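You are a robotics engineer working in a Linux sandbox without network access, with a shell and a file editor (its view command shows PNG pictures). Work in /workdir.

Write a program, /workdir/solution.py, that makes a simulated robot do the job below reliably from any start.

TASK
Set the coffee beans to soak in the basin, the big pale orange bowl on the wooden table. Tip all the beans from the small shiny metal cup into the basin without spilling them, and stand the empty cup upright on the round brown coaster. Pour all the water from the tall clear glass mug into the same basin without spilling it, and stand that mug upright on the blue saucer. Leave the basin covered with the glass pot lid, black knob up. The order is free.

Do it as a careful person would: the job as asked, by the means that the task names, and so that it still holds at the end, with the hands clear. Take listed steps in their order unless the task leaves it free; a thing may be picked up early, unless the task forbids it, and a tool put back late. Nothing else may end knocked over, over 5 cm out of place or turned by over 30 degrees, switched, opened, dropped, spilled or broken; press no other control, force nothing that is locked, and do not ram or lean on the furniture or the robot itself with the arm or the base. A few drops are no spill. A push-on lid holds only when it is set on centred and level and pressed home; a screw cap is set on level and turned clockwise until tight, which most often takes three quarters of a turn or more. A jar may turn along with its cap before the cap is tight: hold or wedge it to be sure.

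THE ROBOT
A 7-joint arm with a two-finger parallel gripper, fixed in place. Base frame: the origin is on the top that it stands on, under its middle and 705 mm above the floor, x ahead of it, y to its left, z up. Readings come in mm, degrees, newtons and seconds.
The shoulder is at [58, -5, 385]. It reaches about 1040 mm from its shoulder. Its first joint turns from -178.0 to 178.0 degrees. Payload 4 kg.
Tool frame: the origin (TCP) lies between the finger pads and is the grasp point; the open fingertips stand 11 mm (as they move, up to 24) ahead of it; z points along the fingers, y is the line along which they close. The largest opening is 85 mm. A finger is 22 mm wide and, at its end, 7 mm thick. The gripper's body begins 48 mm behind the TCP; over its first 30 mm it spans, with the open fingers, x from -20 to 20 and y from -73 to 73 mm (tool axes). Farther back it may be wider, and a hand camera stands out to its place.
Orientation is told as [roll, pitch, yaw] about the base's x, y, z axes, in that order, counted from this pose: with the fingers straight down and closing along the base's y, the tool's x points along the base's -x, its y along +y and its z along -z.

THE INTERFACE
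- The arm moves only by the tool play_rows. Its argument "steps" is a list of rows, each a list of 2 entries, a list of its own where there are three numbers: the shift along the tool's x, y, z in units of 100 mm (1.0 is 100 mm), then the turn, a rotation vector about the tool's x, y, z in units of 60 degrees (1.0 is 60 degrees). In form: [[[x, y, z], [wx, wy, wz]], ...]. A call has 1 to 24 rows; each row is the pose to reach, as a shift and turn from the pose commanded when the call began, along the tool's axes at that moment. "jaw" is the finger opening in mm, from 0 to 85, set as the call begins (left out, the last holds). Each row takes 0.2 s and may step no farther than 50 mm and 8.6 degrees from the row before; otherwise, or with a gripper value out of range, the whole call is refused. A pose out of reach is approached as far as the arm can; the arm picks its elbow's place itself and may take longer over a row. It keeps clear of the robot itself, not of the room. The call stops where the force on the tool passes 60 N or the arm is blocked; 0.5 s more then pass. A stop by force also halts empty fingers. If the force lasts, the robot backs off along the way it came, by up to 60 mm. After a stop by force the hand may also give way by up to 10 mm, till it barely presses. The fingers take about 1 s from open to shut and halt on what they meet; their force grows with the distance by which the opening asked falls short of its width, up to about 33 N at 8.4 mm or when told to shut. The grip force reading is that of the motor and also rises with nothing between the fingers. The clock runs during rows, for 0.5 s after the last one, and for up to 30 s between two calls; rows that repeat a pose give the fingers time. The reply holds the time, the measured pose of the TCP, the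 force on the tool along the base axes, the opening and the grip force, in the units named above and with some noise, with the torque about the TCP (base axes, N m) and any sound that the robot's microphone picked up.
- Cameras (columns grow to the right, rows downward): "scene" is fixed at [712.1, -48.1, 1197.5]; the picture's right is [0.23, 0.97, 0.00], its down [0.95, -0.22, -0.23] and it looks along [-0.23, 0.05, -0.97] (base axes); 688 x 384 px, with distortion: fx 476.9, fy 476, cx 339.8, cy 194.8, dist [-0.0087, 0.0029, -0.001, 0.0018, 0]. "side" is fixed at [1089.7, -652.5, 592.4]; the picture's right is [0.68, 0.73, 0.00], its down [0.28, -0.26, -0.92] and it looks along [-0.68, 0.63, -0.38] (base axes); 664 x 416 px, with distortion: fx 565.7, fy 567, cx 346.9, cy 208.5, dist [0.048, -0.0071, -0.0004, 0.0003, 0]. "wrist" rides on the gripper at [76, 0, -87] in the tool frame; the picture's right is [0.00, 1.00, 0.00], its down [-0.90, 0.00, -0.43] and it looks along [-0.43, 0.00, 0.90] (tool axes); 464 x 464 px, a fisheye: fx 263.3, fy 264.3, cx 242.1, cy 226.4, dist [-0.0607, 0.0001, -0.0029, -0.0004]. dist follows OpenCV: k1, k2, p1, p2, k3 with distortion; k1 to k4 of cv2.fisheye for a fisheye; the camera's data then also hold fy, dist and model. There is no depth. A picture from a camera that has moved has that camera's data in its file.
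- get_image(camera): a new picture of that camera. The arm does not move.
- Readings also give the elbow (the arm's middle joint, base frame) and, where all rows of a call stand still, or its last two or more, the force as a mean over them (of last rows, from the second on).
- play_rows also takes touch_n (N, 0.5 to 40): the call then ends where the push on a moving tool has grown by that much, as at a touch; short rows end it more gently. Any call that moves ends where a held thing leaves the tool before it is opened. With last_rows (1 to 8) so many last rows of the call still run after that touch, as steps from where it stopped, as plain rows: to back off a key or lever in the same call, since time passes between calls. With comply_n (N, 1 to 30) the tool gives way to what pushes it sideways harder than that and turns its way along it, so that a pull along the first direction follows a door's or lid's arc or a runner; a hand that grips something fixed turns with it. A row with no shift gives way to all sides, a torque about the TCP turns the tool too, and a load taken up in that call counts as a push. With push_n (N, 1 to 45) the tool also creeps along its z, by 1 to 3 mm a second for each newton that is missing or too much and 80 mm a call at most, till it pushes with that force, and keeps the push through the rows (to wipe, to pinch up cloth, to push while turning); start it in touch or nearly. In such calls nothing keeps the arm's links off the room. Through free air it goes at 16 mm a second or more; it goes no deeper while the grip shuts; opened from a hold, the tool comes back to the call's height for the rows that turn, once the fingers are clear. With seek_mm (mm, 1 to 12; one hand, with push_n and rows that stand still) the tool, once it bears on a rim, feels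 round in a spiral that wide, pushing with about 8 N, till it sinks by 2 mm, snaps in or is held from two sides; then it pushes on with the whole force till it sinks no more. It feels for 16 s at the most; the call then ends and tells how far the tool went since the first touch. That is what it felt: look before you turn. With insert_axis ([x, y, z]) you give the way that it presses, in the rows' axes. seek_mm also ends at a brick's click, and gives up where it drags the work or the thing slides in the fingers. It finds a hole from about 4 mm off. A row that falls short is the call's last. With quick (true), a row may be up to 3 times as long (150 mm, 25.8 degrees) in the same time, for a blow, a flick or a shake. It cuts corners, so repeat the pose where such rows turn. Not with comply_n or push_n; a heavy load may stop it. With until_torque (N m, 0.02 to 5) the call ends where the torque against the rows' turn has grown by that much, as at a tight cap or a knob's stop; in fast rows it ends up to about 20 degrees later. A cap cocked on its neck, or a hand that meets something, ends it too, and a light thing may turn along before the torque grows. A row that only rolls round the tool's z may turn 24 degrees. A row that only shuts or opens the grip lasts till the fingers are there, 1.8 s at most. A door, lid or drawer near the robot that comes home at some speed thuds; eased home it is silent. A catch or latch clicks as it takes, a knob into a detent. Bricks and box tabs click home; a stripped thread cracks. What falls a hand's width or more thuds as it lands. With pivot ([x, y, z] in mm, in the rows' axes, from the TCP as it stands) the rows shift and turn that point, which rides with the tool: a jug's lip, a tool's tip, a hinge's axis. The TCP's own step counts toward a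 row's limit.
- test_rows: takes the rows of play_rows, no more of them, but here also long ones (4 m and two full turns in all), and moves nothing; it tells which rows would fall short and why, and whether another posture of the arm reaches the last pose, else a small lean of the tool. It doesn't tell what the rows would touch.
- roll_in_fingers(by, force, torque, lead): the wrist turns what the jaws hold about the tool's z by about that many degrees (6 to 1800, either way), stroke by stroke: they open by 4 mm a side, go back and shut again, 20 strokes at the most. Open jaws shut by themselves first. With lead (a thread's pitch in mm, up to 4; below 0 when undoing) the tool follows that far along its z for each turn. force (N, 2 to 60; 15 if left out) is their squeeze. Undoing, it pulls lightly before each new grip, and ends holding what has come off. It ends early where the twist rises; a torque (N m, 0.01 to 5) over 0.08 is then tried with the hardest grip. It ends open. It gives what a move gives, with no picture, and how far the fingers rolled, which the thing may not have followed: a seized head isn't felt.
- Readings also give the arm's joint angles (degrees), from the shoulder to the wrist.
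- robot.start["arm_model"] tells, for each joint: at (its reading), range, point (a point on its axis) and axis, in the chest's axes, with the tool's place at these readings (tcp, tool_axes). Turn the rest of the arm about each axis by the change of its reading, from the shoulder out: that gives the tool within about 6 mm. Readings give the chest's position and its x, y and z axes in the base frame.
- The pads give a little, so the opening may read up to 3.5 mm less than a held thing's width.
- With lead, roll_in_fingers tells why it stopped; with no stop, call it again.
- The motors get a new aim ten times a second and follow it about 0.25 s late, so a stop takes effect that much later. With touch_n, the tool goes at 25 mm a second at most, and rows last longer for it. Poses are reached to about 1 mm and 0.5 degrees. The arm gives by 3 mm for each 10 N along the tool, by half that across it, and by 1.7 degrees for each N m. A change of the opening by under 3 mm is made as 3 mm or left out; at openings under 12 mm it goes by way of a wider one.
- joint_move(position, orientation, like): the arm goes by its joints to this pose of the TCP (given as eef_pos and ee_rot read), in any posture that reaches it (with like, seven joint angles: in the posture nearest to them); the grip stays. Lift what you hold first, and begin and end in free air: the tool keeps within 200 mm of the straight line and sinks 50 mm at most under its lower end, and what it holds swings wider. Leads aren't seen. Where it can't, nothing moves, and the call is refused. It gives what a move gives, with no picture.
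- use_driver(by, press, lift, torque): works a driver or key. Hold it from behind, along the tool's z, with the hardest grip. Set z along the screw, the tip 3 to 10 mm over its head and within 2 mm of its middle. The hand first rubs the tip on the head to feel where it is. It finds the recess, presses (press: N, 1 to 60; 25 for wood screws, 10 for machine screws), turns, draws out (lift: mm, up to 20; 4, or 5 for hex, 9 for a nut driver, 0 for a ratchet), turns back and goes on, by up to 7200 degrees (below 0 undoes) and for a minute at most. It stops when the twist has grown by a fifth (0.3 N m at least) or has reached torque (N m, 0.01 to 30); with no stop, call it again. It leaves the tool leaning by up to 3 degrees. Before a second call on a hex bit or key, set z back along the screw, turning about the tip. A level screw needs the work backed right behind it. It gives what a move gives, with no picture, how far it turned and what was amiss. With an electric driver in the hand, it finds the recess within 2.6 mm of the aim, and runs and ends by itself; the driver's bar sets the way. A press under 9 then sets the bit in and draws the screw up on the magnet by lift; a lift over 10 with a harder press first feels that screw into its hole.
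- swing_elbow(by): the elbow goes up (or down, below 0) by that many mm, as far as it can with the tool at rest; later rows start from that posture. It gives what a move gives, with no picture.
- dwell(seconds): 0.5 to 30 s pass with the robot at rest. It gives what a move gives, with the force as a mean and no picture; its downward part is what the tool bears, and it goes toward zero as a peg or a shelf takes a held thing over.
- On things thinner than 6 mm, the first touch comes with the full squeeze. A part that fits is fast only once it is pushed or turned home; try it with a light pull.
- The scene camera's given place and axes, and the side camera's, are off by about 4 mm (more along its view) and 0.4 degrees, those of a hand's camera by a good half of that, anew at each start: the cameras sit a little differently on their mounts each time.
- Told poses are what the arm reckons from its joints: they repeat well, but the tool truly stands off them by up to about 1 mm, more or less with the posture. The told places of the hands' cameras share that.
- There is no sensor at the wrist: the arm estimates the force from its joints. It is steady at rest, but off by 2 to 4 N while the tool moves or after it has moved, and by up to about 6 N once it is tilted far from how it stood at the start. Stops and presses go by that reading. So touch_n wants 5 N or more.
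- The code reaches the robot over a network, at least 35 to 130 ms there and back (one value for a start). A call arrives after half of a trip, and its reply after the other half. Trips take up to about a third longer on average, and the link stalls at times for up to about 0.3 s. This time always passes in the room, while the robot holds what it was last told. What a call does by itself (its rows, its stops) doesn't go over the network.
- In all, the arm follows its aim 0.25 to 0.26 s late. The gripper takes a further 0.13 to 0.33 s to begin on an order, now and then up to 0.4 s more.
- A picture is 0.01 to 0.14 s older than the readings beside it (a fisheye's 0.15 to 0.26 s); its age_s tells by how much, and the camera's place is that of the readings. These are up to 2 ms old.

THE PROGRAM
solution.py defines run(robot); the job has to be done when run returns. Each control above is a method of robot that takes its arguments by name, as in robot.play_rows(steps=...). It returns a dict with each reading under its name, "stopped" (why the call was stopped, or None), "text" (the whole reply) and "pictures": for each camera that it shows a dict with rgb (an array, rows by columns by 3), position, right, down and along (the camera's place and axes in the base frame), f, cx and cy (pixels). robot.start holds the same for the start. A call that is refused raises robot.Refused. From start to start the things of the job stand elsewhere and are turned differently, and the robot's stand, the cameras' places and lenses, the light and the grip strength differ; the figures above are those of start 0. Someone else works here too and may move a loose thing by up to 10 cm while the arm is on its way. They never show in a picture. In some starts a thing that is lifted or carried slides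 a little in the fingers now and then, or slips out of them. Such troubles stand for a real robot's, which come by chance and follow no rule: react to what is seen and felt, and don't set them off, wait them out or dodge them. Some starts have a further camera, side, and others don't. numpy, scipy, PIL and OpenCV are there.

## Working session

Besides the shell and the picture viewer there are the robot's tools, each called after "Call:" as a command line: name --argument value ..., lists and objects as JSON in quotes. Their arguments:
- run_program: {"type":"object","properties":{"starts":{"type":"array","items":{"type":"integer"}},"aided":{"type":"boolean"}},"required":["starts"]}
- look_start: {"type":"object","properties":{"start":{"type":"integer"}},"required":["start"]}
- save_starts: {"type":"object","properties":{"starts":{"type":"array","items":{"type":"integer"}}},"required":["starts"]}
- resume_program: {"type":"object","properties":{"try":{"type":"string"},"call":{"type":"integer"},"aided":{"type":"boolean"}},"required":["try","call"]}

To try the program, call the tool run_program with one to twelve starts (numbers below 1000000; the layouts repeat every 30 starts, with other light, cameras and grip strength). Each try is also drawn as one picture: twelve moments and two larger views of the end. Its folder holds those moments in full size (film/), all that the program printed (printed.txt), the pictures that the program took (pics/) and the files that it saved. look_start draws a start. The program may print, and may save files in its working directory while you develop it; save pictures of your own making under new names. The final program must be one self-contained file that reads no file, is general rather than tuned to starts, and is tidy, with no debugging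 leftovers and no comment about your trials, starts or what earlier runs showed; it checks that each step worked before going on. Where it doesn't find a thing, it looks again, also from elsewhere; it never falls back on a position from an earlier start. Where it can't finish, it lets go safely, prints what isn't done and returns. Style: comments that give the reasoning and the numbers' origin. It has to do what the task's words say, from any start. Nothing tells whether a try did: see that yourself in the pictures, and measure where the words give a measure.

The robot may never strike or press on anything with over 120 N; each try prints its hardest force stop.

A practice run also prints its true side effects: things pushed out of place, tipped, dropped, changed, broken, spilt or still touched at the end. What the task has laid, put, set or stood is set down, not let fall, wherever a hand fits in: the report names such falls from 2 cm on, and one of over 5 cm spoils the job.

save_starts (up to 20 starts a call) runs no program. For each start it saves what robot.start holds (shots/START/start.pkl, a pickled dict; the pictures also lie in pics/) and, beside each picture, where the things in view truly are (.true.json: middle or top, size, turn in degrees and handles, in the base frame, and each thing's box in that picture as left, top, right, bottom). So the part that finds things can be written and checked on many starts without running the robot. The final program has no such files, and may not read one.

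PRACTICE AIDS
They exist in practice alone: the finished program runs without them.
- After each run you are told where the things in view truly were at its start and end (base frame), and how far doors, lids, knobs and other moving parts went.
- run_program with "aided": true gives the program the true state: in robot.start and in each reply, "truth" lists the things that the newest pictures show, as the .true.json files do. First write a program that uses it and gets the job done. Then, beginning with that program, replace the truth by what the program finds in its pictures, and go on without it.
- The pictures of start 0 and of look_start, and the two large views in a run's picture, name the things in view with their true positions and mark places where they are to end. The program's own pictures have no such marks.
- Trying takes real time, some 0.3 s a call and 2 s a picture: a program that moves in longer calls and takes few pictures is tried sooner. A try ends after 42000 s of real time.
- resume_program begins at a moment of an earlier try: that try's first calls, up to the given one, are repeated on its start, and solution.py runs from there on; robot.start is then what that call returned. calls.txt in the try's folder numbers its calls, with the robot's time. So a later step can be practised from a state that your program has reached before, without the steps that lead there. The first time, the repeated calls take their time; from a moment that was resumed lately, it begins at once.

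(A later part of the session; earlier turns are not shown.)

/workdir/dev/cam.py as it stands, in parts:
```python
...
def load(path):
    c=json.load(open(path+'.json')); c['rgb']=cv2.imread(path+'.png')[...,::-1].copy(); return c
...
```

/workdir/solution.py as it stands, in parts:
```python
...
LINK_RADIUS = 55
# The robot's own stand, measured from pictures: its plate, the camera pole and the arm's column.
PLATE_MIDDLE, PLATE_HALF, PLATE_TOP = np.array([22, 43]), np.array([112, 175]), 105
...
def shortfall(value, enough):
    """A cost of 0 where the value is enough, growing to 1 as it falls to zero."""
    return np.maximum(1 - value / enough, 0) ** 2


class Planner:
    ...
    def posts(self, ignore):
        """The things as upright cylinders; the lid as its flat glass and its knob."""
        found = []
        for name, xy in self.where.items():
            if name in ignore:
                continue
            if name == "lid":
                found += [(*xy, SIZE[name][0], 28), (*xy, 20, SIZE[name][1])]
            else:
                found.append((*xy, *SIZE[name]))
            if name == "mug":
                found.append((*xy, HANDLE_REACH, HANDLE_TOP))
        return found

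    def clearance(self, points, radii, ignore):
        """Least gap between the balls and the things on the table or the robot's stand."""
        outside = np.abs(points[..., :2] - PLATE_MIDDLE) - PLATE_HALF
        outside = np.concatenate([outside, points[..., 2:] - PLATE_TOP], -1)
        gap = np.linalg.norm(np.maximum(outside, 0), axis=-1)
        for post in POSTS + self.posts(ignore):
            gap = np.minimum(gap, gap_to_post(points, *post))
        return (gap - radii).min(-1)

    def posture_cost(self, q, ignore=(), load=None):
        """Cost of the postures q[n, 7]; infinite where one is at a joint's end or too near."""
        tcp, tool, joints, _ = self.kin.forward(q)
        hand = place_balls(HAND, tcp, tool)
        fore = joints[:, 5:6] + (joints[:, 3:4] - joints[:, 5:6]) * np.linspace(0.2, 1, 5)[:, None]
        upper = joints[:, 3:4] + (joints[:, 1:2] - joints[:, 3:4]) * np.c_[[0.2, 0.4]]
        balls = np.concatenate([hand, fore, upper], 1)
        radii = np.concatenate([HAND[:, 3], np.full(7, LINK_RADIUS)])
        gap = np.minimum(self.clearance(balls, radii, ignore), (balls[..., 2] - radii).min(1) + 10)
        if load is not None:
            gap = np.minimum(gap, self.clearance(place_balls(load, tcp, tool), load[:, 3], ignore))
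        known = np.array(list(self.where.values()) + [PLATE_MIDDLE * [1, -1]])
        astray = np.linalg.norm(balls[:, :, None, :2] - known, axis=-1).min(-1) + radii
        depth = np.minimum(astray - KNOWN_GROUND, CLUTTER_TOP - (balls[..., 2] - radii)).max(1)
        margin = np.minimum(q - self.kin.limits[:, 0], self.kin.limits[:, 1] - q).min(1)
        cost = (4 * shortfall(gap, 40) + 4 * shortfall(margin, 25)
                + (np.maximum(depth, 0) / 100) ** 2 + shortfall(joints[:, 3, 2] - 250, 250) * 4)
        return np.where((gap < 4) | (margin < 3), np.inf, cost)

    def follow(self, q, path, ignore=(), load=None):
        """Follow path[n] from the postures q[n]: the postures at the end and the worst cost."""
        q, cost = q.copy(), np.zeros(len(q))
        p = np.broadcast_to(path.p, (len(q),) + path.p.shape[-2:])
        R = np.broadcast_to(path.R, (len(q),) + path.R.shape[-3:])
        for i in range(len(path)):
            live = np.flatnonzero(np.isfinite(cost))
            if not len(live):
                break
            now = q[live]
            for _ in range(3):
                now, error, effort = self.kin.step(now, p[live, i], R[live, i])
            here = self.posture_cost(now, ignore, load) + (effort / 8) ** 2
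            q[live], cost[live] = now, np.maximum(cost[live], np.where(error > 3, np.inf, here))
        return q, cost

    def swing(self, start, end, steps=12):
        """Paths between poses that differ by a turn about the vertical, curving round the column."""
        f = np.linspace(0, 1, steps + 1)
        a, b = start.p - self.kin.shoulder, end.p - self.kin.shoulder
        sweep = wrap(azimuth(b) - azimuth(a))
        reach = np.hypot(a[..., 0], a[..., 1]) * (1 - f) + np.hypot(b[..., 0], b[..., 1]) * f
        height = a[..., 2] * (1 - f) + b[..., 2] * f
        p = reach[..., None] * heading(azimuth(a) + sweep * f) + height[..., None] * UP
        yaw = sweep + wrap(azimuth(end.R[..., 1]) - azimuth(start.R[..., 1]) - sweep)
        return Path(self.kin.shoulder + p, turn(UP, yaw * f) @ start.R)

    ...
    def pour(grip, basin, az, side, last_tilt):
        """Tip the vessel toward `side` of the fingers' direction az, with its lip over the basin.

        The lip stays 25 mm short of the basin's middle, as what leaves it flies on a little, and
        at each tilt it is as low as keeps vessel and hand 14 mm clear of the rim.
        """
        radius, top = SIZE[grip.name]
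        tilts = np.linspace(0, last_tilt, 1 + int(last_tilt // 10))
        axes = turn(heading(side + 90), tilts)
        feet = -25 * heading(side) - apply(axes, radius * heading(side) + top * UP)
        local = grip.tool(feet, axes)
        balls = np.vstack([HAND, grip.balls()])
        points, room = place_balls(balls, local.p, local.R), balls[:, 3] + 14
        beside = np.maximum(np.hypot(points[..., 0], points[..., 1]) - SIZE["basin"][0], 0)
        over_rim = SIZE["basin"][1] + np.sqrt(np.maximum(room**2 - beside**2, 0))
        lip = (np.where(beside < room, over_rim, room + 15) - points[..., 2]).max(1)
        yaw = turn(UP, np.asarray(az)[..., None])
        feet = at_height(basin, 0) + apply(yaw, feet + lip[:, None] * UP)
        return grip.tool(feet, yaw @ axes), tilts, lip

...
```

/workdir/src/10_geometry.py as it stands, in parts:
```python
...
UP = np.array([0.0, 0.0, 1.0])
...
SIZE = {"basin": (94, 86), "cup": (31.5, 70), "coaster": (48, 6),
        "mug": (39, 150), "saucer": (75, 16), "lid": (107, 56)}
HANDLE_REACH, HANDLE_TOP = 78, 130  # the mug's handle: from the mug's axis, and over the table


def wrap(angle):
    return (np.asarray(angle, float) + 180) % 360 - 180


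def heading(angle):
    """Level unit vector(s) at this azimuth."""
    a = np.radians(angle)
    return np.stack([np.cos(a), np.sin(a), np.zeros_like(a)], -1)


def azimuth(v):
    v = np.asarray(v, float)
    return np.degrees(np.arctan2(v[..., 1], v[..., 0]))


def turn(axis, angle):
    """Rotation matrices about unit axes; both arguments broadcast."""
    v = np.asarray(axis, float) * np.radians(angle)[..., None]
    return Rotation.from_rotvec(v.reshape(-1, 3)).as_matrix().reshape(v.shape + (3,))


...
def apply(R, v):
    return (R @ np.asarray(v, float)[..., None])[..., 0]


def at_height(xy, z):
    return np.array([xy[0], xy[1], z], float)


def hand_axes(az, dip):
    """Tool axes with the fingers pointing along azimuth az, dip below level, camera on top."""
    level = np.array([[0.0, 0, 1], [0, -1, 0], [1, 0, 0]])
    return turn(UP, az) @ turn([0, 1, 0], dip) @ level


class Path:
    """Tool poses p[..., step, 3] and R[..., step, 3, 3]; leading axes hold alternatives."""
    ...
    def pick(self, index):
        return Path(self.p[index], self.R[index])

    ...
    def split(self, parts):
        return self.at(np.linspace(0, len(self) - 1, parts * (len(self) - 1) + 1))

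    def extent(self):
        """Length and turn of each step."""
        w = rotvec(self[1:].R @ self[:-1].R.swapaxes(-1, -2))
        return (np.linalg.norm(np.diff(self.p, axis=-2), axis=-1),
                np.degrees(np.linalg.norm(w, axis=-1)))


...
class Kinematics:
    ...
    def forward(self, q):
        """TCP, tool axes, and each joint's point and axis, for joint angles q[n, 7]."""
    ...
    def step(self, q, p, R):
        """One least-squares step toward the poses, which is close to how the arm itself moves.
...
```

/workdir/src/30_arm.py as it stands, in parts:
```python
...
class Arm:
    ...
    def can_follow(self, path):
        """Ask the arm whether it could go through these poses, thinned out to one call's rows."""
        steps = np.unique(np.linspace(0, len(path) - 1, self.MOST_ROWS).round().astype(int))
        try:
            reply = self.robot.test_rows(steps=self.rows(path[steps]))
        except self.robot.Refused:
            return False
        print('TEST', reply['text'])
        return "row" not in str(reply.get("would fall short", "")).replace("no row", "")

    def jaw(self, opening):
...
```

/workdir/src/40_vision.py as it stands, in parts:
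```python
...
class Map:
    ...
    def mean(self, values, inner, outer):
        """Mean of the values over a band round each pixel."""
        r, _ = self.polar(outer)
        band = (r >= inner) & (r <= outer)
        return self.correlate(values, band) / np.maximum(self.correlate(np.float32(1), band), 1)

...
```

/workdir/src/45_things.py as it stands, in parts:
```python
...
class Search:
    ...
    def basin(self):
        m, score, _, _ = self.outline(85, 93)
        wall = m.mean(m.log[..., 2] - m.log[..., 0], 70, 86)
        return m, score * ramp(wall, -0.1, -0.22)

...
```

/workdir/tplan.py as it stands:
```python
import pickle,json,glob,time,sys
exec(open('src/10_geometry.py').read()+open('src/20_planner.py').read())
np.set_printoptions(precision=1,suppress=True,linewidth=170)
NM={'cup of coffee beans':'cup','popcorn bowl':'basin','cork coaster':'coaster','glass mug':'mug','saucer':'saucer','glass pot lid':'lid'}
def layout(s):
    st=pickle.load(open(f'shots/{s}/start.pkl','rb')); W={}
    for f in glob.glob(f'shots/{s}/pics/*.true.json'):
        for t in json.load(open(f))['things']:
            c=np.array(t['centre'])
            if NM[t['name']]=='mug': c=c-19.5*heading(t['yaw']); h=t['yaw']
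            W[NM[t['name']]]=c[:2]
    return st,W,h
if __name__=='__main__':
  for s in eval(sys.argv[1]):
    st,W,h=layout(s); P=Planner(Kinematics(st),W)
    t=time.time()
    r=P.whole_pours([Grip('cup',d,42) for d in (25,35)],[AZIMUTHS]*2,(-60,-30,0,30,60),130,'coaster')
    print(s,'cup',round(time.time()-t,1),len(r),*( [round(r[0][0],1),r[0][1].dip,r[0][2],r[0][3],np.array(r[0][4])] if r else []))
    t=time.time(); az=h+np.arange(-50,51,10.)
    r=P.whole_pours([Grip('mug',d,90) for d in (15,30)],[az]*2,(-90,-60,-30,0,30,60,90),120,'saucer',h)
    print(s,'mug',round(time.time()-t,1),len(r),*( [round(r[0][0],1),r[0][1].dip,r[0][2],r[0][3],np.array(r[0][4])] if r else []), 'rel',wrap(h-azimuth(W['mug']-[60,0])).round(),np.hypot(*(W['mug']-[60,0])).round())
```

```bash
cd /workdir; mkdir -p old; cp -r src old/src_v1; python3 - <<'E'
import re
g=open('src/10_geometry.py').read()
g=g.replace('''HANDLE_REACH, HANDLE_TOP = 78, 130  # the mug's handle: from the mug's axis, and over the table
''','''HANDLE_REACH, HANDLE_TOP = 78, 130  # the mug's handle: from the mug's axis, and over its foot
# Where each thing is to end, and how high its foot stands there. The mug stands in the saucer's
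# well, and the domed lid's edge hangs a little below the basin's rim.
TARGET = {"cup": "coaster", "mug": "saucer", "lid": "basin"}
SEAT = {"coaster": 6, "saucer": 5, "basin": 79}
''')
g=g.replace('''def hand_axes(az, dip):''','''def distance(a, b):
    """Level distance between places."""
    return np.linalg.norm(np.asarray(a)[..., :2] - np.asarray(b)[..., :2], axis=-1)


def hand_axes(az, dip):''')
open('src/10_geometry.py','w').write(g)
E
cat > src/20_planner.py <<'E'


# ----------------------------------------------------------------------------------------------
# Planning: many grasps, pours and set-downs are followed through with the kinematics, and the
# one that stays farthest from joint ends, singular postures and obstacles is taken.
# ----------------------------------------------------------------------------------------------

# Balls (x, y, z, radius; tool frame) that cover the open hand, measured from side pictures:
# fingers, linkage, palm, the box under it, the camera, the white module on top, the wrist.
HAND = np.array([(0, s * y, z, r) for s in (1, -1) for y, z, r in
                 ((48, 4, 14), (55, -25, 18), (55, -52, 23), (55, -78, 23))]
                + [(0, 0, -72, 30), (-34, 0, -102, 31), (82, 0, -97, 23), (54, 27, -150, 31),
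                   (54, -27, -150, 31), (0, 0, -270, 50), (0, 0, -310, 65)]
                + [(0, 0, z, 42) for z in (-120, -155, -190, -230)], float)
CAMERA = np.array([76.0, 0, -87])  # the wrist camera in the tool frame
LINK_RADIUS = 55
# The robot's own stand, measured from pictures: its plate, the camera pole and the arm's column.
PLATE_MIDDLE, PLATE_HALF, PLATE_TOP = np.array([22, 43]), np.array([112, 175]), 105
POSTS = [(-50, 165, 32, 1200), (60, 0, 55, 440)]
# Ground farther than this from every known thing may hold other things, up to about this high.
KNOWN_GROUND, CLUTTER_TOP = 170, 240
AZIMUTHS = np.arange(-180, 180, 15.0)
LIFT = 30  # a thing is held this far over its seat to check the grip, and before it is set down


@dataclass
class Grip:
    """How an upright thing is held: fingers dipping by `dip`, the TCP `height` over its foot."""
    name: str
    dip: float
    height: float
    handle: float = None  # azimuth of the handle, from the direction of the fingers

    def tool(self, foot, axes):
        """Tool poses for poses of the thing, whose x axis runs along the fingers."""
        return Path(foot + apply(axes, [0, 0, self.height]), axes @ hand_axes(0, self.dip))

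    def upright(self, place, az, rise=0):
        return self.tool(place + rise * UP, turn(UP, np.asarray(az)[..., None]))

    def in_tool(self, points):
        """Points given from the thing's foot, in the tool frame."""
        return (np.asarray(points) - [0, 0, self.height]) @ hand_axes(0, self.dip)

    def balls(self):
        """Balls that cover the held thing's outline, in the tool frame."""
        radius, top = SIZE[self.name]
        points = [(radius - 8) * heading(a) + [0, 0, z] for a in range(0, 360, 30)
                  for z in np.linspace(8, top - 8, 1 + top // 35)]
        if self.handle is not None:
            points += [(HANDLE_REACH - 8) * heading(self.handle) + [0, 0, z]
                       for z in (45, 70, 95, HANDLE_TOP - 8)]
        return np.column_stack([self.in_tool(points), np.full(len(points), 10.0)])


# The vessels are held from the side near their centres of mass, so that they don't swivel when
# tipped. The cup's grips dip enough to keep the wrist off the table, the mug's little enough to
# keep the palm off the glass. The lid is held from above with the fingertips just off its dome.
GRIPS = {"cup": [Grip("cup", 25, 42), Grip("cup", 35, 42)],
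         "mug": [Grip("mug", 18, 76), Grip("mug", 18, 92)],
         "lid": [Grip("lid", 90, 56)]}
RIM_GRIPS = [Grip("mug", 25, 143), Grip("mug", 40, 142)]  # over the handle, to turn the mug by
# Beans have left the cup by a tilt of 110 degrees and water the mug by 100; 20 more make sure.
LAST_TILT = {"cup": 130, "mug": 120}
POUR_SIDES = {"cup": range(-60, 61, 30), "mug": range(-90, 91, 30)}  # from the fingers' direction


def place_balls(balls, p, R):
    return p[..., None, :] + balls[:, :3] @ R.swapaxes(-1, -2)


def gap_to_post(points, x, y, radius, top):
    beside = np.hypot(points[..., 0] - x, points[..., 1] - y) - radius
    above = points[..., 2] - top
    return np.where((beside > 0) & (above > 0), np.hypot(beside, above), np.maximum(beside, above))


def shortfall(value, enough):
    """A cost of 0 where the value is enough, growing to 1 as it falls to zero."""
    return np.maximum(1 - value / enough, 0) ** 2


def cheapest(options, keep):
    return sorted(options, key=lambda option: option[0])[:keep]


class Planner:
    def __init__(self, kinematics, where):
        self.kin = kinematics
        self.where = where  # name -> the middle of each thing's foot, kept up by the caller

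    def seat(self, target):
        return at_height(self.where[target], SEAT[target])

    def posts(self, ignore):
        """The things as upright cylinders; the lid as its flat glass and its knob."""
        found = []
        for name, (x, y, foot) in self.where.items():
            if name not in ignore:
                shapes = {"lid": [(SIZE["lid"][0], 28), (20, SIZE["lid"][1])],
                          "mug": [SIZE["mug"], (HANDLE_REACH, HANDLE_TOP)]}.get(name, [SIZE[name]])
                found += [(x, y, radius, foot + top) for radius, top in shapes]
        return found

    def clearance(self, points, radii, ignore):
        """Least gap between the balls and the things on the table or the robot's stand."""
        outside = np.abs(points[..., :2] - PLATE_MIDDLE) - PLATE_HALF
        outside = np.concatenate([outside, points[..., 2:] - PLATE_TOP], -1)
        gap = np.linalg.norm(np.maximum(outside, 0), axis=-1)
        for post in POSTS + self.posts(ignore):
            gap = np.minimum(gap, gap_to_post(points, *post))
        return (gap - radii).min(-1)

    def posture_cost(self, q, ignore=(), load=None):
        """Cost of the postures q[n, 7]; infinite where one is at a joint's end or too near."""
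        tcp, tool, joints, _ = self.kin.forward(q)
        hand = place_balls(HAND, tcp, tool)
        fore = joints[:, 5:6] + (joints[:, 3:4] - joints[:, 5:6]) * np.linspace(0.2, 1, 5)[:, None]
        upper = joints[:, 3:4] + (joints[:, 1:2] - joints[:, 3:4]) * np.c_[[0.2, 0.4]]
        balls = np.concatenate([hand, fore, upper], 1)
        radii = np.concatenate([HAND[:, 3], np.full(7, LINK_RADIUS)])
        gap = np.minimum(self.clearance(balls, radii, ignore), (balls[..., 2] - radii).min(1) + 10)
        if load is not None:
            gap = np.minimum(gap, self.clearance(place_balls(load, tcp, tool), load[:, 3], ignore))
        known = np.array([place[:2] for place in self.where.values()] + [PLATE_MIDDLE])
        astray = distance(balls[:, :, None], known).min(-1) + radii
        depth = np.minimum(astray - KNOWN_GROUND, CLUTTER_TOP - (balls[..., 2] - radii)).max(1)
        margin = np.minimum(q - self.kin.limits[:, 0], self.kin.limits[:, 1] - q).min(1)
        cost = (4 * shortfall(gap, 40) + 4 * shortfall(margin, 25)
                + (np.maximum(depth, 0) / 100) ** 2 + shortfall(joints[:, 3, 2] - 250, 250) * 4)
        return np.where((gap < 4) | (margin < 3), np.inf, cost)

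    def follow(self, q, path, ignore=(), load=None):
        """Follow path[n] from the postures q[n]: the postures at the end and the worst cost."""
        lead = np.broadcast_shapes(q.shape[:-1], path.p.shape[:-2], (1,))
        q, cost = np.broadcast_to(q, lead + (7,)).copy(), np.zeros(lead)
        p = np.broadcast_to(path.p, lead + path.p.shape[-2:])
        R = np.broadcast_to(path.R, lead + path.R.shape[-3:])
        for i in range(len(path)):
            live = np.flatnonzero(np.isfinite(cost))
            if not len(live):
                break
            now = q[live]
            for _ in range(3):
                now, error, effort = self.kin.step(now, p[live, i], R[live, i])
            here = self.posture_cost(now, ignore, load) + (effort / 8) ** 2
            q[live], cost[live] = now, np.maximum(cost[live], np.where(error > 3, np.inf, here))
        return q, cost

    # -- paths ---------------------------------------------------------------------------------

    def swing(self, start, end, steps=12):
        """Paths between poses that differ by a turn about the vertical, curving round the column."""
        f = np.linspace(0, 1, steps + 1)
        a, b = start.p - self.kin.shoulder, end.p - self.kin.shoulder
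        sweep = wrap(azimuth(b) - azimuth(a))
        reach = np.hypot(a[..., 0], a[..., 1]) * (1 - f) + np.hypot(b[..., 0], b[..., 1]) * f
        height = a[..., 2] * (1 - f) + b[..., 2] * f
        p = reach[..., None] * heading(azimuth(a) + sweep * f) + height[..., None] * UP
        yaw = sweep + wrap(azimuth(end.R[..., 1]) - azimuth(start.R[..., 1]) - sweep)
        return Path(self.kin.shoulder + p, turn(UP, yaw * f) @ start.R)

    def carry(self, grip, start, end):
        """From the pose `start` straight up, round the column, and down to `end`.

        The foot clears by 35 mm the basin and whatever stands within a hand's length of the way.
        """
        way = self.swing(start, end).p.reshape(-1, 3)
        foot = 35 + max([SIZE["basin"][1]] + [
            top for x, y, radius, top in self.posts([grip.name])
            if distance(way, (x, y)).min() < radius + 150])
        a, b = (Path(np.maximum(e.p, [-np.inf, -np.inf, foot + grip.height]), e.R)
                for e in (start, end))
        return (start + a).split(2)[:-1] + self.swing(a, b) + (b + end).split(2)[1:]

    @staticmethod
    def approach(grip, place, az):
        """Four poses: looking down on the thing, drawn back, 85 mm short of it, and round it."""
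        grasp, top = grip.upright(place, az), place[2] + SIZE[grip.name][1]
        ready = Path(grasp.p - 85 * grasp.R[..., 2], grasp.R)
        # From a dip of 45 degrees on, the camera sees straight down past the palm. The view is
        # from 20 mm short of the axis and 180 mm over the top, with the fingers 50 mm above it.
        az = np.asarray(az)[..., None]
        axes = hand_axes(az, max(grip.dip, 45))
        view = Path(at_height(place, top + 180) - 20 * heading(az) - apply(axes, CAMERA), axes)
        back = Path(np.maximum(ready.p, [-np.inf, -np.inf, top + 45]),
                    hand_axes(az, max(grip.dip, 35)))
        return view + back + ready + grasp

    def tipping(self, grip, az, side):
        """Tip the vessel toward `side` of the fingers' direction az, with its lip over the basin.

        The lip stays 25 mm short of the basin's middle, as what leaves it flies on a little, and
        at each tilt it is as low as keeps vessel and hand 14 mm clear of the rim. Gives a pose
        for every 10 degrees, and the lip's mean height from 70 degrees on, where pouring begins.
        """
        radius, top = SIZE[grip.name]
        tilts = np.arange(0, LAST_TILT[grip.name] + 1, 10.0)
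        axes = turn(heading(side + 90), tilts)
        feet = -25 * heading(side) - apply(axes, radius * heading(side) + top * UP)
        local = grip.tool(feet, axes)
        balls = np.vstack([HAND, grip.balls()])
        points, room = place_balls(balls, local.p, local.R), balls[:, 3] + 14
        beside = np.maximum(np.hypot(points[..., 0], points[..., 1]) - SIZE["basin"][0], 0)
        over_rim = SIZE["basin"][1] + np.sqrt(np.maximum(room**2 - beside**2, 0))
        lip = (np.where(beside < room, over_rim, room + 15) - points[..., 2]).max(1)
        yaw = turn(UP, np.asarray(az)[..., None])
        feet = self.where["basin"] + apply(yaw, feet + lip[:, None] * UP)
        return grip.tool(feet, yaw @ axes), lip[tilts >= 70].mean()

    # -- choices, each as a list of tuples that begin with their cost, cheapest first ------------

    def overviews(self, place, q):
        """Postures with the camera 430 mm over a place and the hand over all: (cost, posture)."""
        az, dip = np.array(list(itertools.product(AZIMUTHS[::2], (45.0, 65.0, 85.0)))).T
        axes = hand_axes(az, dip)
        postures, index = self.kin.postures(at_height(place, 430) - apply(axes, CAMERA), axes)
        if not len(postures):
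            return []
        cost = self.posture_cost(postures) + np.abs(postures - q).max(1) / 100
        cost += shortfall(dip[index] - 45, 20)  # at a low dip the fingers hide more of the ground
        return cheapest([(c, posture) for c, posture in zip(cost, postures) if np.isfinite(c)], 4)

    def lookouts(self, grip, q, start, target, pitches):
        """Poses near `start` that show the target past the held thing: (cost, pose).

        The camera's line of sight along the fingers passes 20 degrees clear of a held cup.
        """
        options = np.array(list(itertools.product((-30, 0, 30), pitches, (30, 110))), float)
        axes = hand_axes(azimuth(start.R[0, :, 1]) + 90 + options[:, 0], grip.dip + options[:, 1])
        cameras = start.p[0] + options[:, 2:] * UP + apply(axes, CAMERA)
        sight = apply(axes @ turn([0, 1, 0], -6), UP)
        spot = at_height(self.where[target], SIZE[target][1])
        cameras = spot + sight * (cameras[:, 2:] - spot[2]) / sight[:, 2:]
        poses = Path((cameras - apply(axes, CAMERA))[:, None], axes[:, None])
        way = (start + poses).split(5)
        cost = self.follow(q, way[1:], [grip.name], grip.balls())[1]
        cost += sum(part.sum(1) for part in way.extent()) / 200
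        return cheapest([(cost[i], poses.pick(i)) for i in np.flatnonzero(np.isfinite(cost))], 2)

    def grasps(self, grips, azimuths):
        """Ways to reach and lift: (cost, grip, azimuth, first posture, last posture)."""
        found = []
        for grip in grips:
            place = self.where[grip.name]
            path = self.approach(grip, place, azimuths) + grip.upright(place, azimuths, LIFT)
            first, index = self.kin.postures(path.p[:, 0], path.R[:, 0])
            if len(first):
                last, cost = self.follow(first, path.split(2).pick(index), [grip.name])
                found += [(cost[i], grip, azimuths[index[i]], first[i], last[i])
                          for i in np.flatnonzero(np.isfinite(cost))]
        return cheapest(found, None)

    def pours(self, grip, q, start):
        """Ways to carry from the pose `start` and pour: (cost, azimuth, side, posture over basin)."""
        found = []
        for side in POUR_SIDES[grip.name]:
            if grip.handle is not None and abs(wrap(side - grip.handle)) < 60:
                continue  # the handle would hang under the stream
            tips, lip = self.tipping(grip, AZIMUTHS, side)
            wrists = tips.p - self.kin.hand * tips.R[..., 2] - self.kin.shoulder
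            reach = np.linalg.norm(wrists, axis=-1).max(1)
            k = np.flatnonzero(reach < self.kin.upper + self.kin.fore)
            if not len(k):
                continue
            way = self.carry(grip, start, tips[:1].pick(k))
            over, cost = self.follow(q, way[1:], [grip.name], grip.balls())
            cost += self.follow(over, tips.pick(k), [grip.name, "basin"], grip.balls())[1]
            cost += (lip - 100) / 40  # the longer the fall, the more splash
            cost += way.extent()[1].sum(1) / 300  # less turning on the way is calmer
            found += [(cost[i], AZIMUTHS[k[i]], side, over[i])
                      for i in np.flatnonzero(np.isfinite(cost))]
        return cheapest(found, 6)

    def set_downs(self, grip, q, start, seat, ignore):
        """Ways to carry from the pose `start` to a seat, set down and leave: (cost, azimuth)."""
        way = self.carry(grip, start, grip.upright(seat, AZIMUTHS, LIFT))
        over, cost = self.follow(q, way[1:], ignore, grip.balls())
        cost += self.follow(over, self.approach(grip, seat, AZIMUTHS)[::-1].split(2), ignore)[1]
        cost += way.extent()[1].sum(1) / 300
        return cheapest([(c, az) for c, az in zip(cost, AZIMUTHS) if np.isfinite(c)], 6)

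    def errands(self, name, pour, handle=None):
        """Grasps that go on to a pour, if asked, and a set-down: (cost, grip, azimuth, posture).

        The mug's handle has to point away from the hand: within 55 degrees it stays beyond the
        fingertips, and up to 80 they enter its opening, which is 65 mm high.
        """
        azimuths = AZIMUTHS if handle is None else handle + np.arange(-80, 81, 10.0)
        options = []
        for cost, grip, az, first, lifted in self.grasps(GRIPS[name], azimuths):
            if handle is not None:
                grip = replace(grip, handle=float(wrap(handle - az)))
                cost += max(abs(grip.handle) - 55, 0) / 20 + (grip.height - 76) / 40
            if cost < 5:
                options.append((cost, grip, az, first, lifted))
        found, target = [], TARGET[name]
        for cost, grip, az, first, lifted in cheapest(options, 30):
            if len(found) >= 16:
                break
            start = grip.upright(self.where[name], az, LIFT)
            stages = [(0, lifted, start)] if not pour else [
                (more, over, self.tipping(grip, az_over, side)[0][:1])
                for more, az_over, side, over in self.pours(grip, lifted, start)[:1]]
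            for more, q, pose in stages:
                for last, _ in self.set_downs(grip, q, pose, self.seat(target), [name, target])[:1]:
                    found.append((cost + more + last, grip, az, first))
        return cheapest(found, 4)

    def twists(self, handle):
        """Ways to turn the mug on the spot until it can be taken: (cost, grip, az, posture, turn)."""
        place, found = self.where["mug"], []
        wanted = np.array([(c, az) for c, _, az, _, _ in self.grasps(GRIPS["mug"], AZIMUTHS)])
        if not len(wanted):
            return []
        # From 55 to 115 degrees off the fingers' direction, the handle would lie under a finger.
        offsets = np.r_[np.arange(-50, 51, 10.0), np.arange(120, 241, 10.0)]
        turns = np.r_[np.arange(-120, -10, 10.0), np.arange(20, 121, 10.0)]
        off = np.abs(wrap(handle + turns[:, None] - wanted[:, 1]))
        left = (wanted[:, 0] + np.maximum(off - 50, 0) / 12).min(1) + np.abs(turns) / 100
        for cost, grip, az, first, lifted in self.grasps(RIM_GRIPS, handle - offsets)[:24]:
            grip = replace(grip, handle=float(wrap(handle - az)))
            way = grip.tool(place + 3 * UP, turn(UP, az + np.outer(turns, np.linspace(0, 1, 9))))
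            q, more = self.follow(lifted, way, ["mug"], grip.balls())
            leave = self.approach(grip, place, az + turns)[::-1]
            total = cost + np.maximum(more, self.follow(q, leave, ["mug"])[1]) + left
            if np.isfinite(total.min()):
                found.append((total.min(), grip, az, first, turns[total.argmin()]))
        return cheapest(found, 4)
E
python3 - <<'E'
s=open('/workdir/tplan.py').read()
s=s[:s.index("if __name__")].replace("W[NM[t['name']]]=c[:2]","W[NM[t['name']]]=at_height(c,0)")
s+='''if __name__=='__main__':
  for s in eval(sys.argv[1]):
    st,W,h=layout(s); P=Planner(Kinematics(st),W); out=f'{s:2d}'
    def show(n,r,t): return f' | {n} {time.time()-t:.1f}s '+(f'c{r[0][0]:.1f} dip{r[0][1].dip} h{r[0][1].height} az{r[0][2]:.0f} hd{r[0][1].handle or 0:.0f}' if r else 'NONE')
    t=time.time(); r=P.errands('cup',True); out+=show('cup',r,t); W['cup']=P.seat('coaster')
    for k in range(4):
        t=time.time(); r=P.errands('mug',True,h); out+=show('mug',r,t)
        if r: break
        t=time.time(); r=P.twists(h); out+=show('twist',r,t)
        if not r: break
        out+=f' by{r[0][4]}'; h+=r[0][4]
    o=P.overviews(W['mug'],np.array(st['joint angles'])); out+=f' ov{o[0][0]:.1f}' if o else ' NOOV'
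    W['mug']=P.seat('saucer')
    t=time.time(); r=P.errands('lid',False); out+=show('lid',r,t)
    print(out,flush=True)
'''
open('/workdir/tplan.py','w').write(s)
E
export OMP_NUM_THREADS=1; (python3 tplan.py "range(0,30,2)" > o1.txt 2>&1 &) ; python3 tplan.py "range(1,30,2)" > o2.txt 2>&1; sleep 20; cat o1.txt o2.txt
```

```text
 0 | cup 4.4s c5.9 dip25 h42 az-45 hd0 | mug 4.0s c6.1 dip18 h92 az206 hd-30 ov0.3 | lid 0.7s c1.8 dip90 h56 az-60 hd0
 2 | cup 8.0s c9.9 dip35 h42 az0 hd0 | mug 3.5s c7.6 dip18 h76 az60 hd10 ov0.6 | lid 0.7s c3.1 dip90 h56 az105 hd0
 4 | cup 4.5s c6.0 dip35 h42 az-30 hd0 | mug 3.5s c6.3 dip18 h92 az75 hd-50 ov0.6 | lid 0.7s c1.2 dip90 h56 az-60 hd0
 6 | cup 4.2s c4.9 dip35 h42 az45 hd0 | mug 4.2s c5.6 dip18 h92 az-42 hd30 ov1.1 | lid 0.7s c0.8 dip90 h56 az30 hd0
 8 | cup 4.6s c5.3 dip35 h42 az120 hd0 | mug 3.4s c7.9 dip18 h92 az-56 hd-80 ov1.0 | lid 0.7s c1.9 dip90 h56 az-105 hd0
10 | cup 7.4s c6.5 dip35 h42 az-45 hd0 | mug 4.6s c8.3 dip18 h92 az-71 hd0 ov0.8 | lid 0.7s c1.8 dip90 h56 az-105 hd0
12 | cup 4.8s c5.2 dip35 h42 az-90 hd0 | mug 4.7s c6.4 dip18 h92 az-59 hd20 ov0.7 | lid 0.7s c2.5 dip90 h56 az-165 hd0
14 | cup 4.1s c5.1 dip35 h42 az-105 hd0 | mug 0.0s NONE | twist 0.7s c3.2 dip40 h142 az-104 hd-10 by80.0 | mug 4.0s c7.6 dip18 h92 az6 hd-40 ov0.8 | lid 0.7s c0.8 dip90 h56 az45 hd0
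16 | cup 4.5s c4.8 dip35 h42 az-120 hd0 | mug 2.1s c8.7 dip18 h92 az241 hd-80 ov0.6 | lid 0.7s c2.5 dip90 h56 az-165 hd0
18 | cup 4.2s c5.3 dip35 h42 az45 hd0 | mug 0.0s NONE | twist 0.7s c4.2 dip40 h142 az-37 hd140 by-80.0 | mug 3.2s c5.9 dip18 h92 az-37 hd60 ov1.2 | lid 0.7s c0.8 dip90 h56 az30 hd0
20 | cup 4.1s c4.6 dip35 h42 az60 hd0 | mug 3.5s c6.6 dip18 h92 az-7 hd60 ov0.3 | lid 0.7s c2.5 dip90 h56 az-165 hd0
22 | cup 4.1s c4.9 dip35 h42 az90 hd0 | mug 4.3s c6.3 dip18 h92 az-105 hd-30 ov0.8 | lid 0.7s c0.8 dip90 h56 az-165 hd0
24 | cup 4.5s c4.8 dip35 h42 az75 hd0 | mug 4.2s c6.2 dip18 h76 az-87 hd-60 ov0.5 | lid 0.7s c2.5 dip90 h56 az-165 hd0
26 | cup 4.5s c5.8 dip35 h42 az0 hd0 | mug 3.5s c6.6 dip18 h76 az-114 hd60 ov0.8 | lid 0.0s NONE
28 | cup 3.8s c4.7 dip25 h42 az90 hd0 | mug 0.0s NONE | twist 0.7s c2.9 dip40 h142 az-11 hd130 by-90.0 | mug 2.7s c5.9 dip18 h92 az-21 hd50 ov0.8 | lid 0.7s c0.8 dip90 h56 az15 hd0
 1 | cup 4.6s c5.7 dip35 h42 az-60 hd0 | mug 0.0s NONE | twist 0.6s c8.2 dip40 h142 az-83 hd-150 by50.0 | mug 0.0s NONE | twist 0.6s c5.5 dip40 h142 az-63 hd-120 by30.0 | mug 1.5s c7.8 dip18 h92 az277 hd-70 ov2.3 | lid 0.7s c2.5 dip90 h56 az-165 hd0
 3 | cup 4.6s c4.9 dip35 h42 az-105 hd0 | mug 3.6s c5.9 dip18 h76 az-41 hd60 ov1.7 | lid 0.7s c0.8 dip90 h56 az45 hd0
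 5 | cup 4.0s c6.6 dip35 h42 az165 hd0 | mug 0.0s NONE | twist 0.7s c3.8 dip40 h142 az-393 hd-130 by50.0 | mug 3.4s c7.8 dip18 h92 az-53 hd-60 ov1.0 | lid 0.7s c1.9 dip90 h56 az90 hd0
 7 | cup 4.2s c5.0 dip35 h42 az105 hd0 | mug 0.0s NONE | twist 0.7s c2.3 dip40 h142 az-32 hd120 by-70.0 | mug 3.2s c5.5 dip18 h76 az-32 hd50 ov0.7 | lid 0.8s c0.8 dip90 h56 az45 hd0
 9 | cup 4.7s c5.4 dip35 h42 az75 hd0 | mug 4.2s c6.8 dip18 h76 az-12 hd-20 ov0.6 | lid 0.8s c0.8 dip90 h56 az-165 hd0
11 | cup 7.5s c5.5 dip35 h42 az90 hd0 | mug 3.9s c7.8 dip18 h92 az45 hd30 ov0.6 | lid 0.7s c1.9 dip90 h56 az-105 hd0
13 | cup 4.6s c4.9 dip35 h42 az-120 hd0 | mug 4.1s c5.9 dip18 h76 az-62 hd-30 ov0.6 | lid 0.8s c0.8 dip90 h56 az-165 hd0
15 | cup 4.1s c5.3 dip35 h42 az-135 hd0 | mug 1.7s c6.3 dip18 h76 az-46 hd-40 ov2.6 | lid 0.7s c0.8 dip90 h56 az45 hd0
17 | cup 4.3s c4.8 dip35 h42 az120 hd0 | mug 4.2s c5.1 dip18 h76 az-53 hd-60 ov1.6 | lid 0.7s c0.8 dip90 h56 az45 hd0
19 | cup 4.0s c5.8 dip35 h42 az-120 hd0 | mug 3.5s c6.7 dip18 h92 az-27 hd10 ov0.4 | lid 0.0s NONE
21 | cup 4.1s c6.1 dip35 h42 az-45 hd0 | mug 4.0s c5.5 dip18 h76 az-23 hd-30 ov0.6 | lid 0.7s c0.8 dip90 h56 az45 hd0
23 | cup 4.2s c4.6 dip35 h42 az90 hd0 | mug 4.1s c6.0 dip18 h76 az-69 hd-40 ov0.5 | lid 0.7s c0.8 dip90 h56 az60 hd0
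25 | cup 5.2s c5.8 dip35 h42 az150 hd0 | mug 3.2s c5.7 dip18 h92 az-17 hd10 ov1.5 | lid 0.7s c1.8 dip90 h56 az90 hd0
27 | cup 4.6s c5.3 dip35 h42 az105 hd0 | mug 4.2s c7.0 dip18 h92 az-112 hd30 ov0.6 | lid 0.7s c2.7 dip90 h56 az60 hd0
29 | cup 4.6s c6.6 dip35 h42 az75 hd0 | mug 4.0s c5.8 dip18 h92 az-39 hd0 ov1.9 | lid 0.7s c5.6 dip90 h56 az-75 hd0
```

```bash
cd /workdir; python3 - <<'E'
s=open('src/20_planner.py').read()
s=s.replace('''"lid": [Grip("lid", 90, 56)]}''','''"lid": [Grip("lid", 90, 56), Grip("lid", 65, 57)]}''')
s=s.replace('''keep the palm off the glass. The lid is held from above with the fingertips just off its dome.''','''keep the palm off the glass. The lid is held by its knob, with the fingertips just off its dome.''')
open('src/20_planner.py','w').write(s)
s=open('src/30_arm.py').read()
s=s.replace('''        print('TEST', reply['text'])
        return "row" not in str(reply.get("would fall short", "")).replace("no row", "")
''','''        return "every row is in reach" in reply["text"]
''')
open('src/30_arm.py','w').write(s)
E
cat > t.py <<'E'
from tplan import *
for s in (19,26,29,2,27,0,8):
    st,W,h=layout(s); P=Planner(Kinematics(st),W); W['cup']=P.seat('coaster'); W['mug']=P.seat('saucer')
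    r=P.errands('lid',False); print(s,distance(W['lid'],(60,0)).round(),azimuth(W['lid']-[60,0,0]).round(),[(round(a[0],1),a[1].dip,a[2]) for a in r], r[0][3] if r else '')
E
OMP_NUM_THREADS=1 python3 t.py
```

```text
19 244.0 -31.0 [(np.float64(0.9), 65, np.float64(165.0)), (np.float64(1.0), 65, np.float64(165.0)), (np.float64(1.0), 65, np.float64(135.0)), (np.float64(1.0), 65, np.float64(135.0))] [ -53.1   54.2  -45.2  110.3 -140.2  -62.5  -31.2]
26 234.0 18.0 [(np.float64(0.6), 65, np.float64(-150.0)), (np.float64(0.7), 65, np.float64(-135.0)), (np.float64(0.7), 65, np.float64(-165.0)), (np.float64(0.7), 65, np.float64(-180.0))] [  -6.5   53.9  -45.4  111.9 -140.6  -61.2  -33.4]
29 268.0 12.0 [(np.float64(0.8), 65, np.float64(-135.0)), (np.float64(0.8), 65, np.float64(-150.0)), (np.float64(0.8), 65, np.float64(-150.0)), (np.float64(0.8), 65, np.float64(165.0))] [  55.2   52.3   46.   110.4  -27.7   56.  -129.3]
2 305.0 -49.0 [(np.float64(1.1), 65, np.float64(135.0)), (np.float64(1.1), 65, np.float64(150.0)), (np.float64(1.1), 65, np.float64(135.0)), (np.float64(1.1), 65, np.float64(120.0))] [-73.1  57.5 -43.   97.1  34.8  68.1 150.1]
27 311.0 -96.0 [(np.float64(1.0), 65, np.float64(90.0)), (np.float64(1.0), 65, np.float64(90.0)), (np.float64(1.0), 65, np.float64(60.0)), (np.float64(1.0), 65, np.float64(45.0))] [-67.6  55.5  43.8  98.1 148.7 -67.5  34.5]
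0 326.0 26.0 [(np.float64(1.0), 65, np.float64(-120.0)), (np.float64(1.0), 65, np.float64(-105.0)), (np.float64(1.0), 65, np.float64(-120.0)), (np.float64(1.0), 65, np.float64(-135.0))] [  12.3   57.4  -43.1   97.1 -137.   -71.3  -14.9]
8 326.0 -26.0 [(np.float64(0.5), 65, np.float64(120.0)), (np.float64(0.5), 65, np.float64(120.0)), (np.float64(0.5), 65, np.float64(135.0)), (np.float64(0.5), 65, np.float64(135.0))] [-11.3  55.2  43.9  99.2 138.  -71.5  15. ]
```

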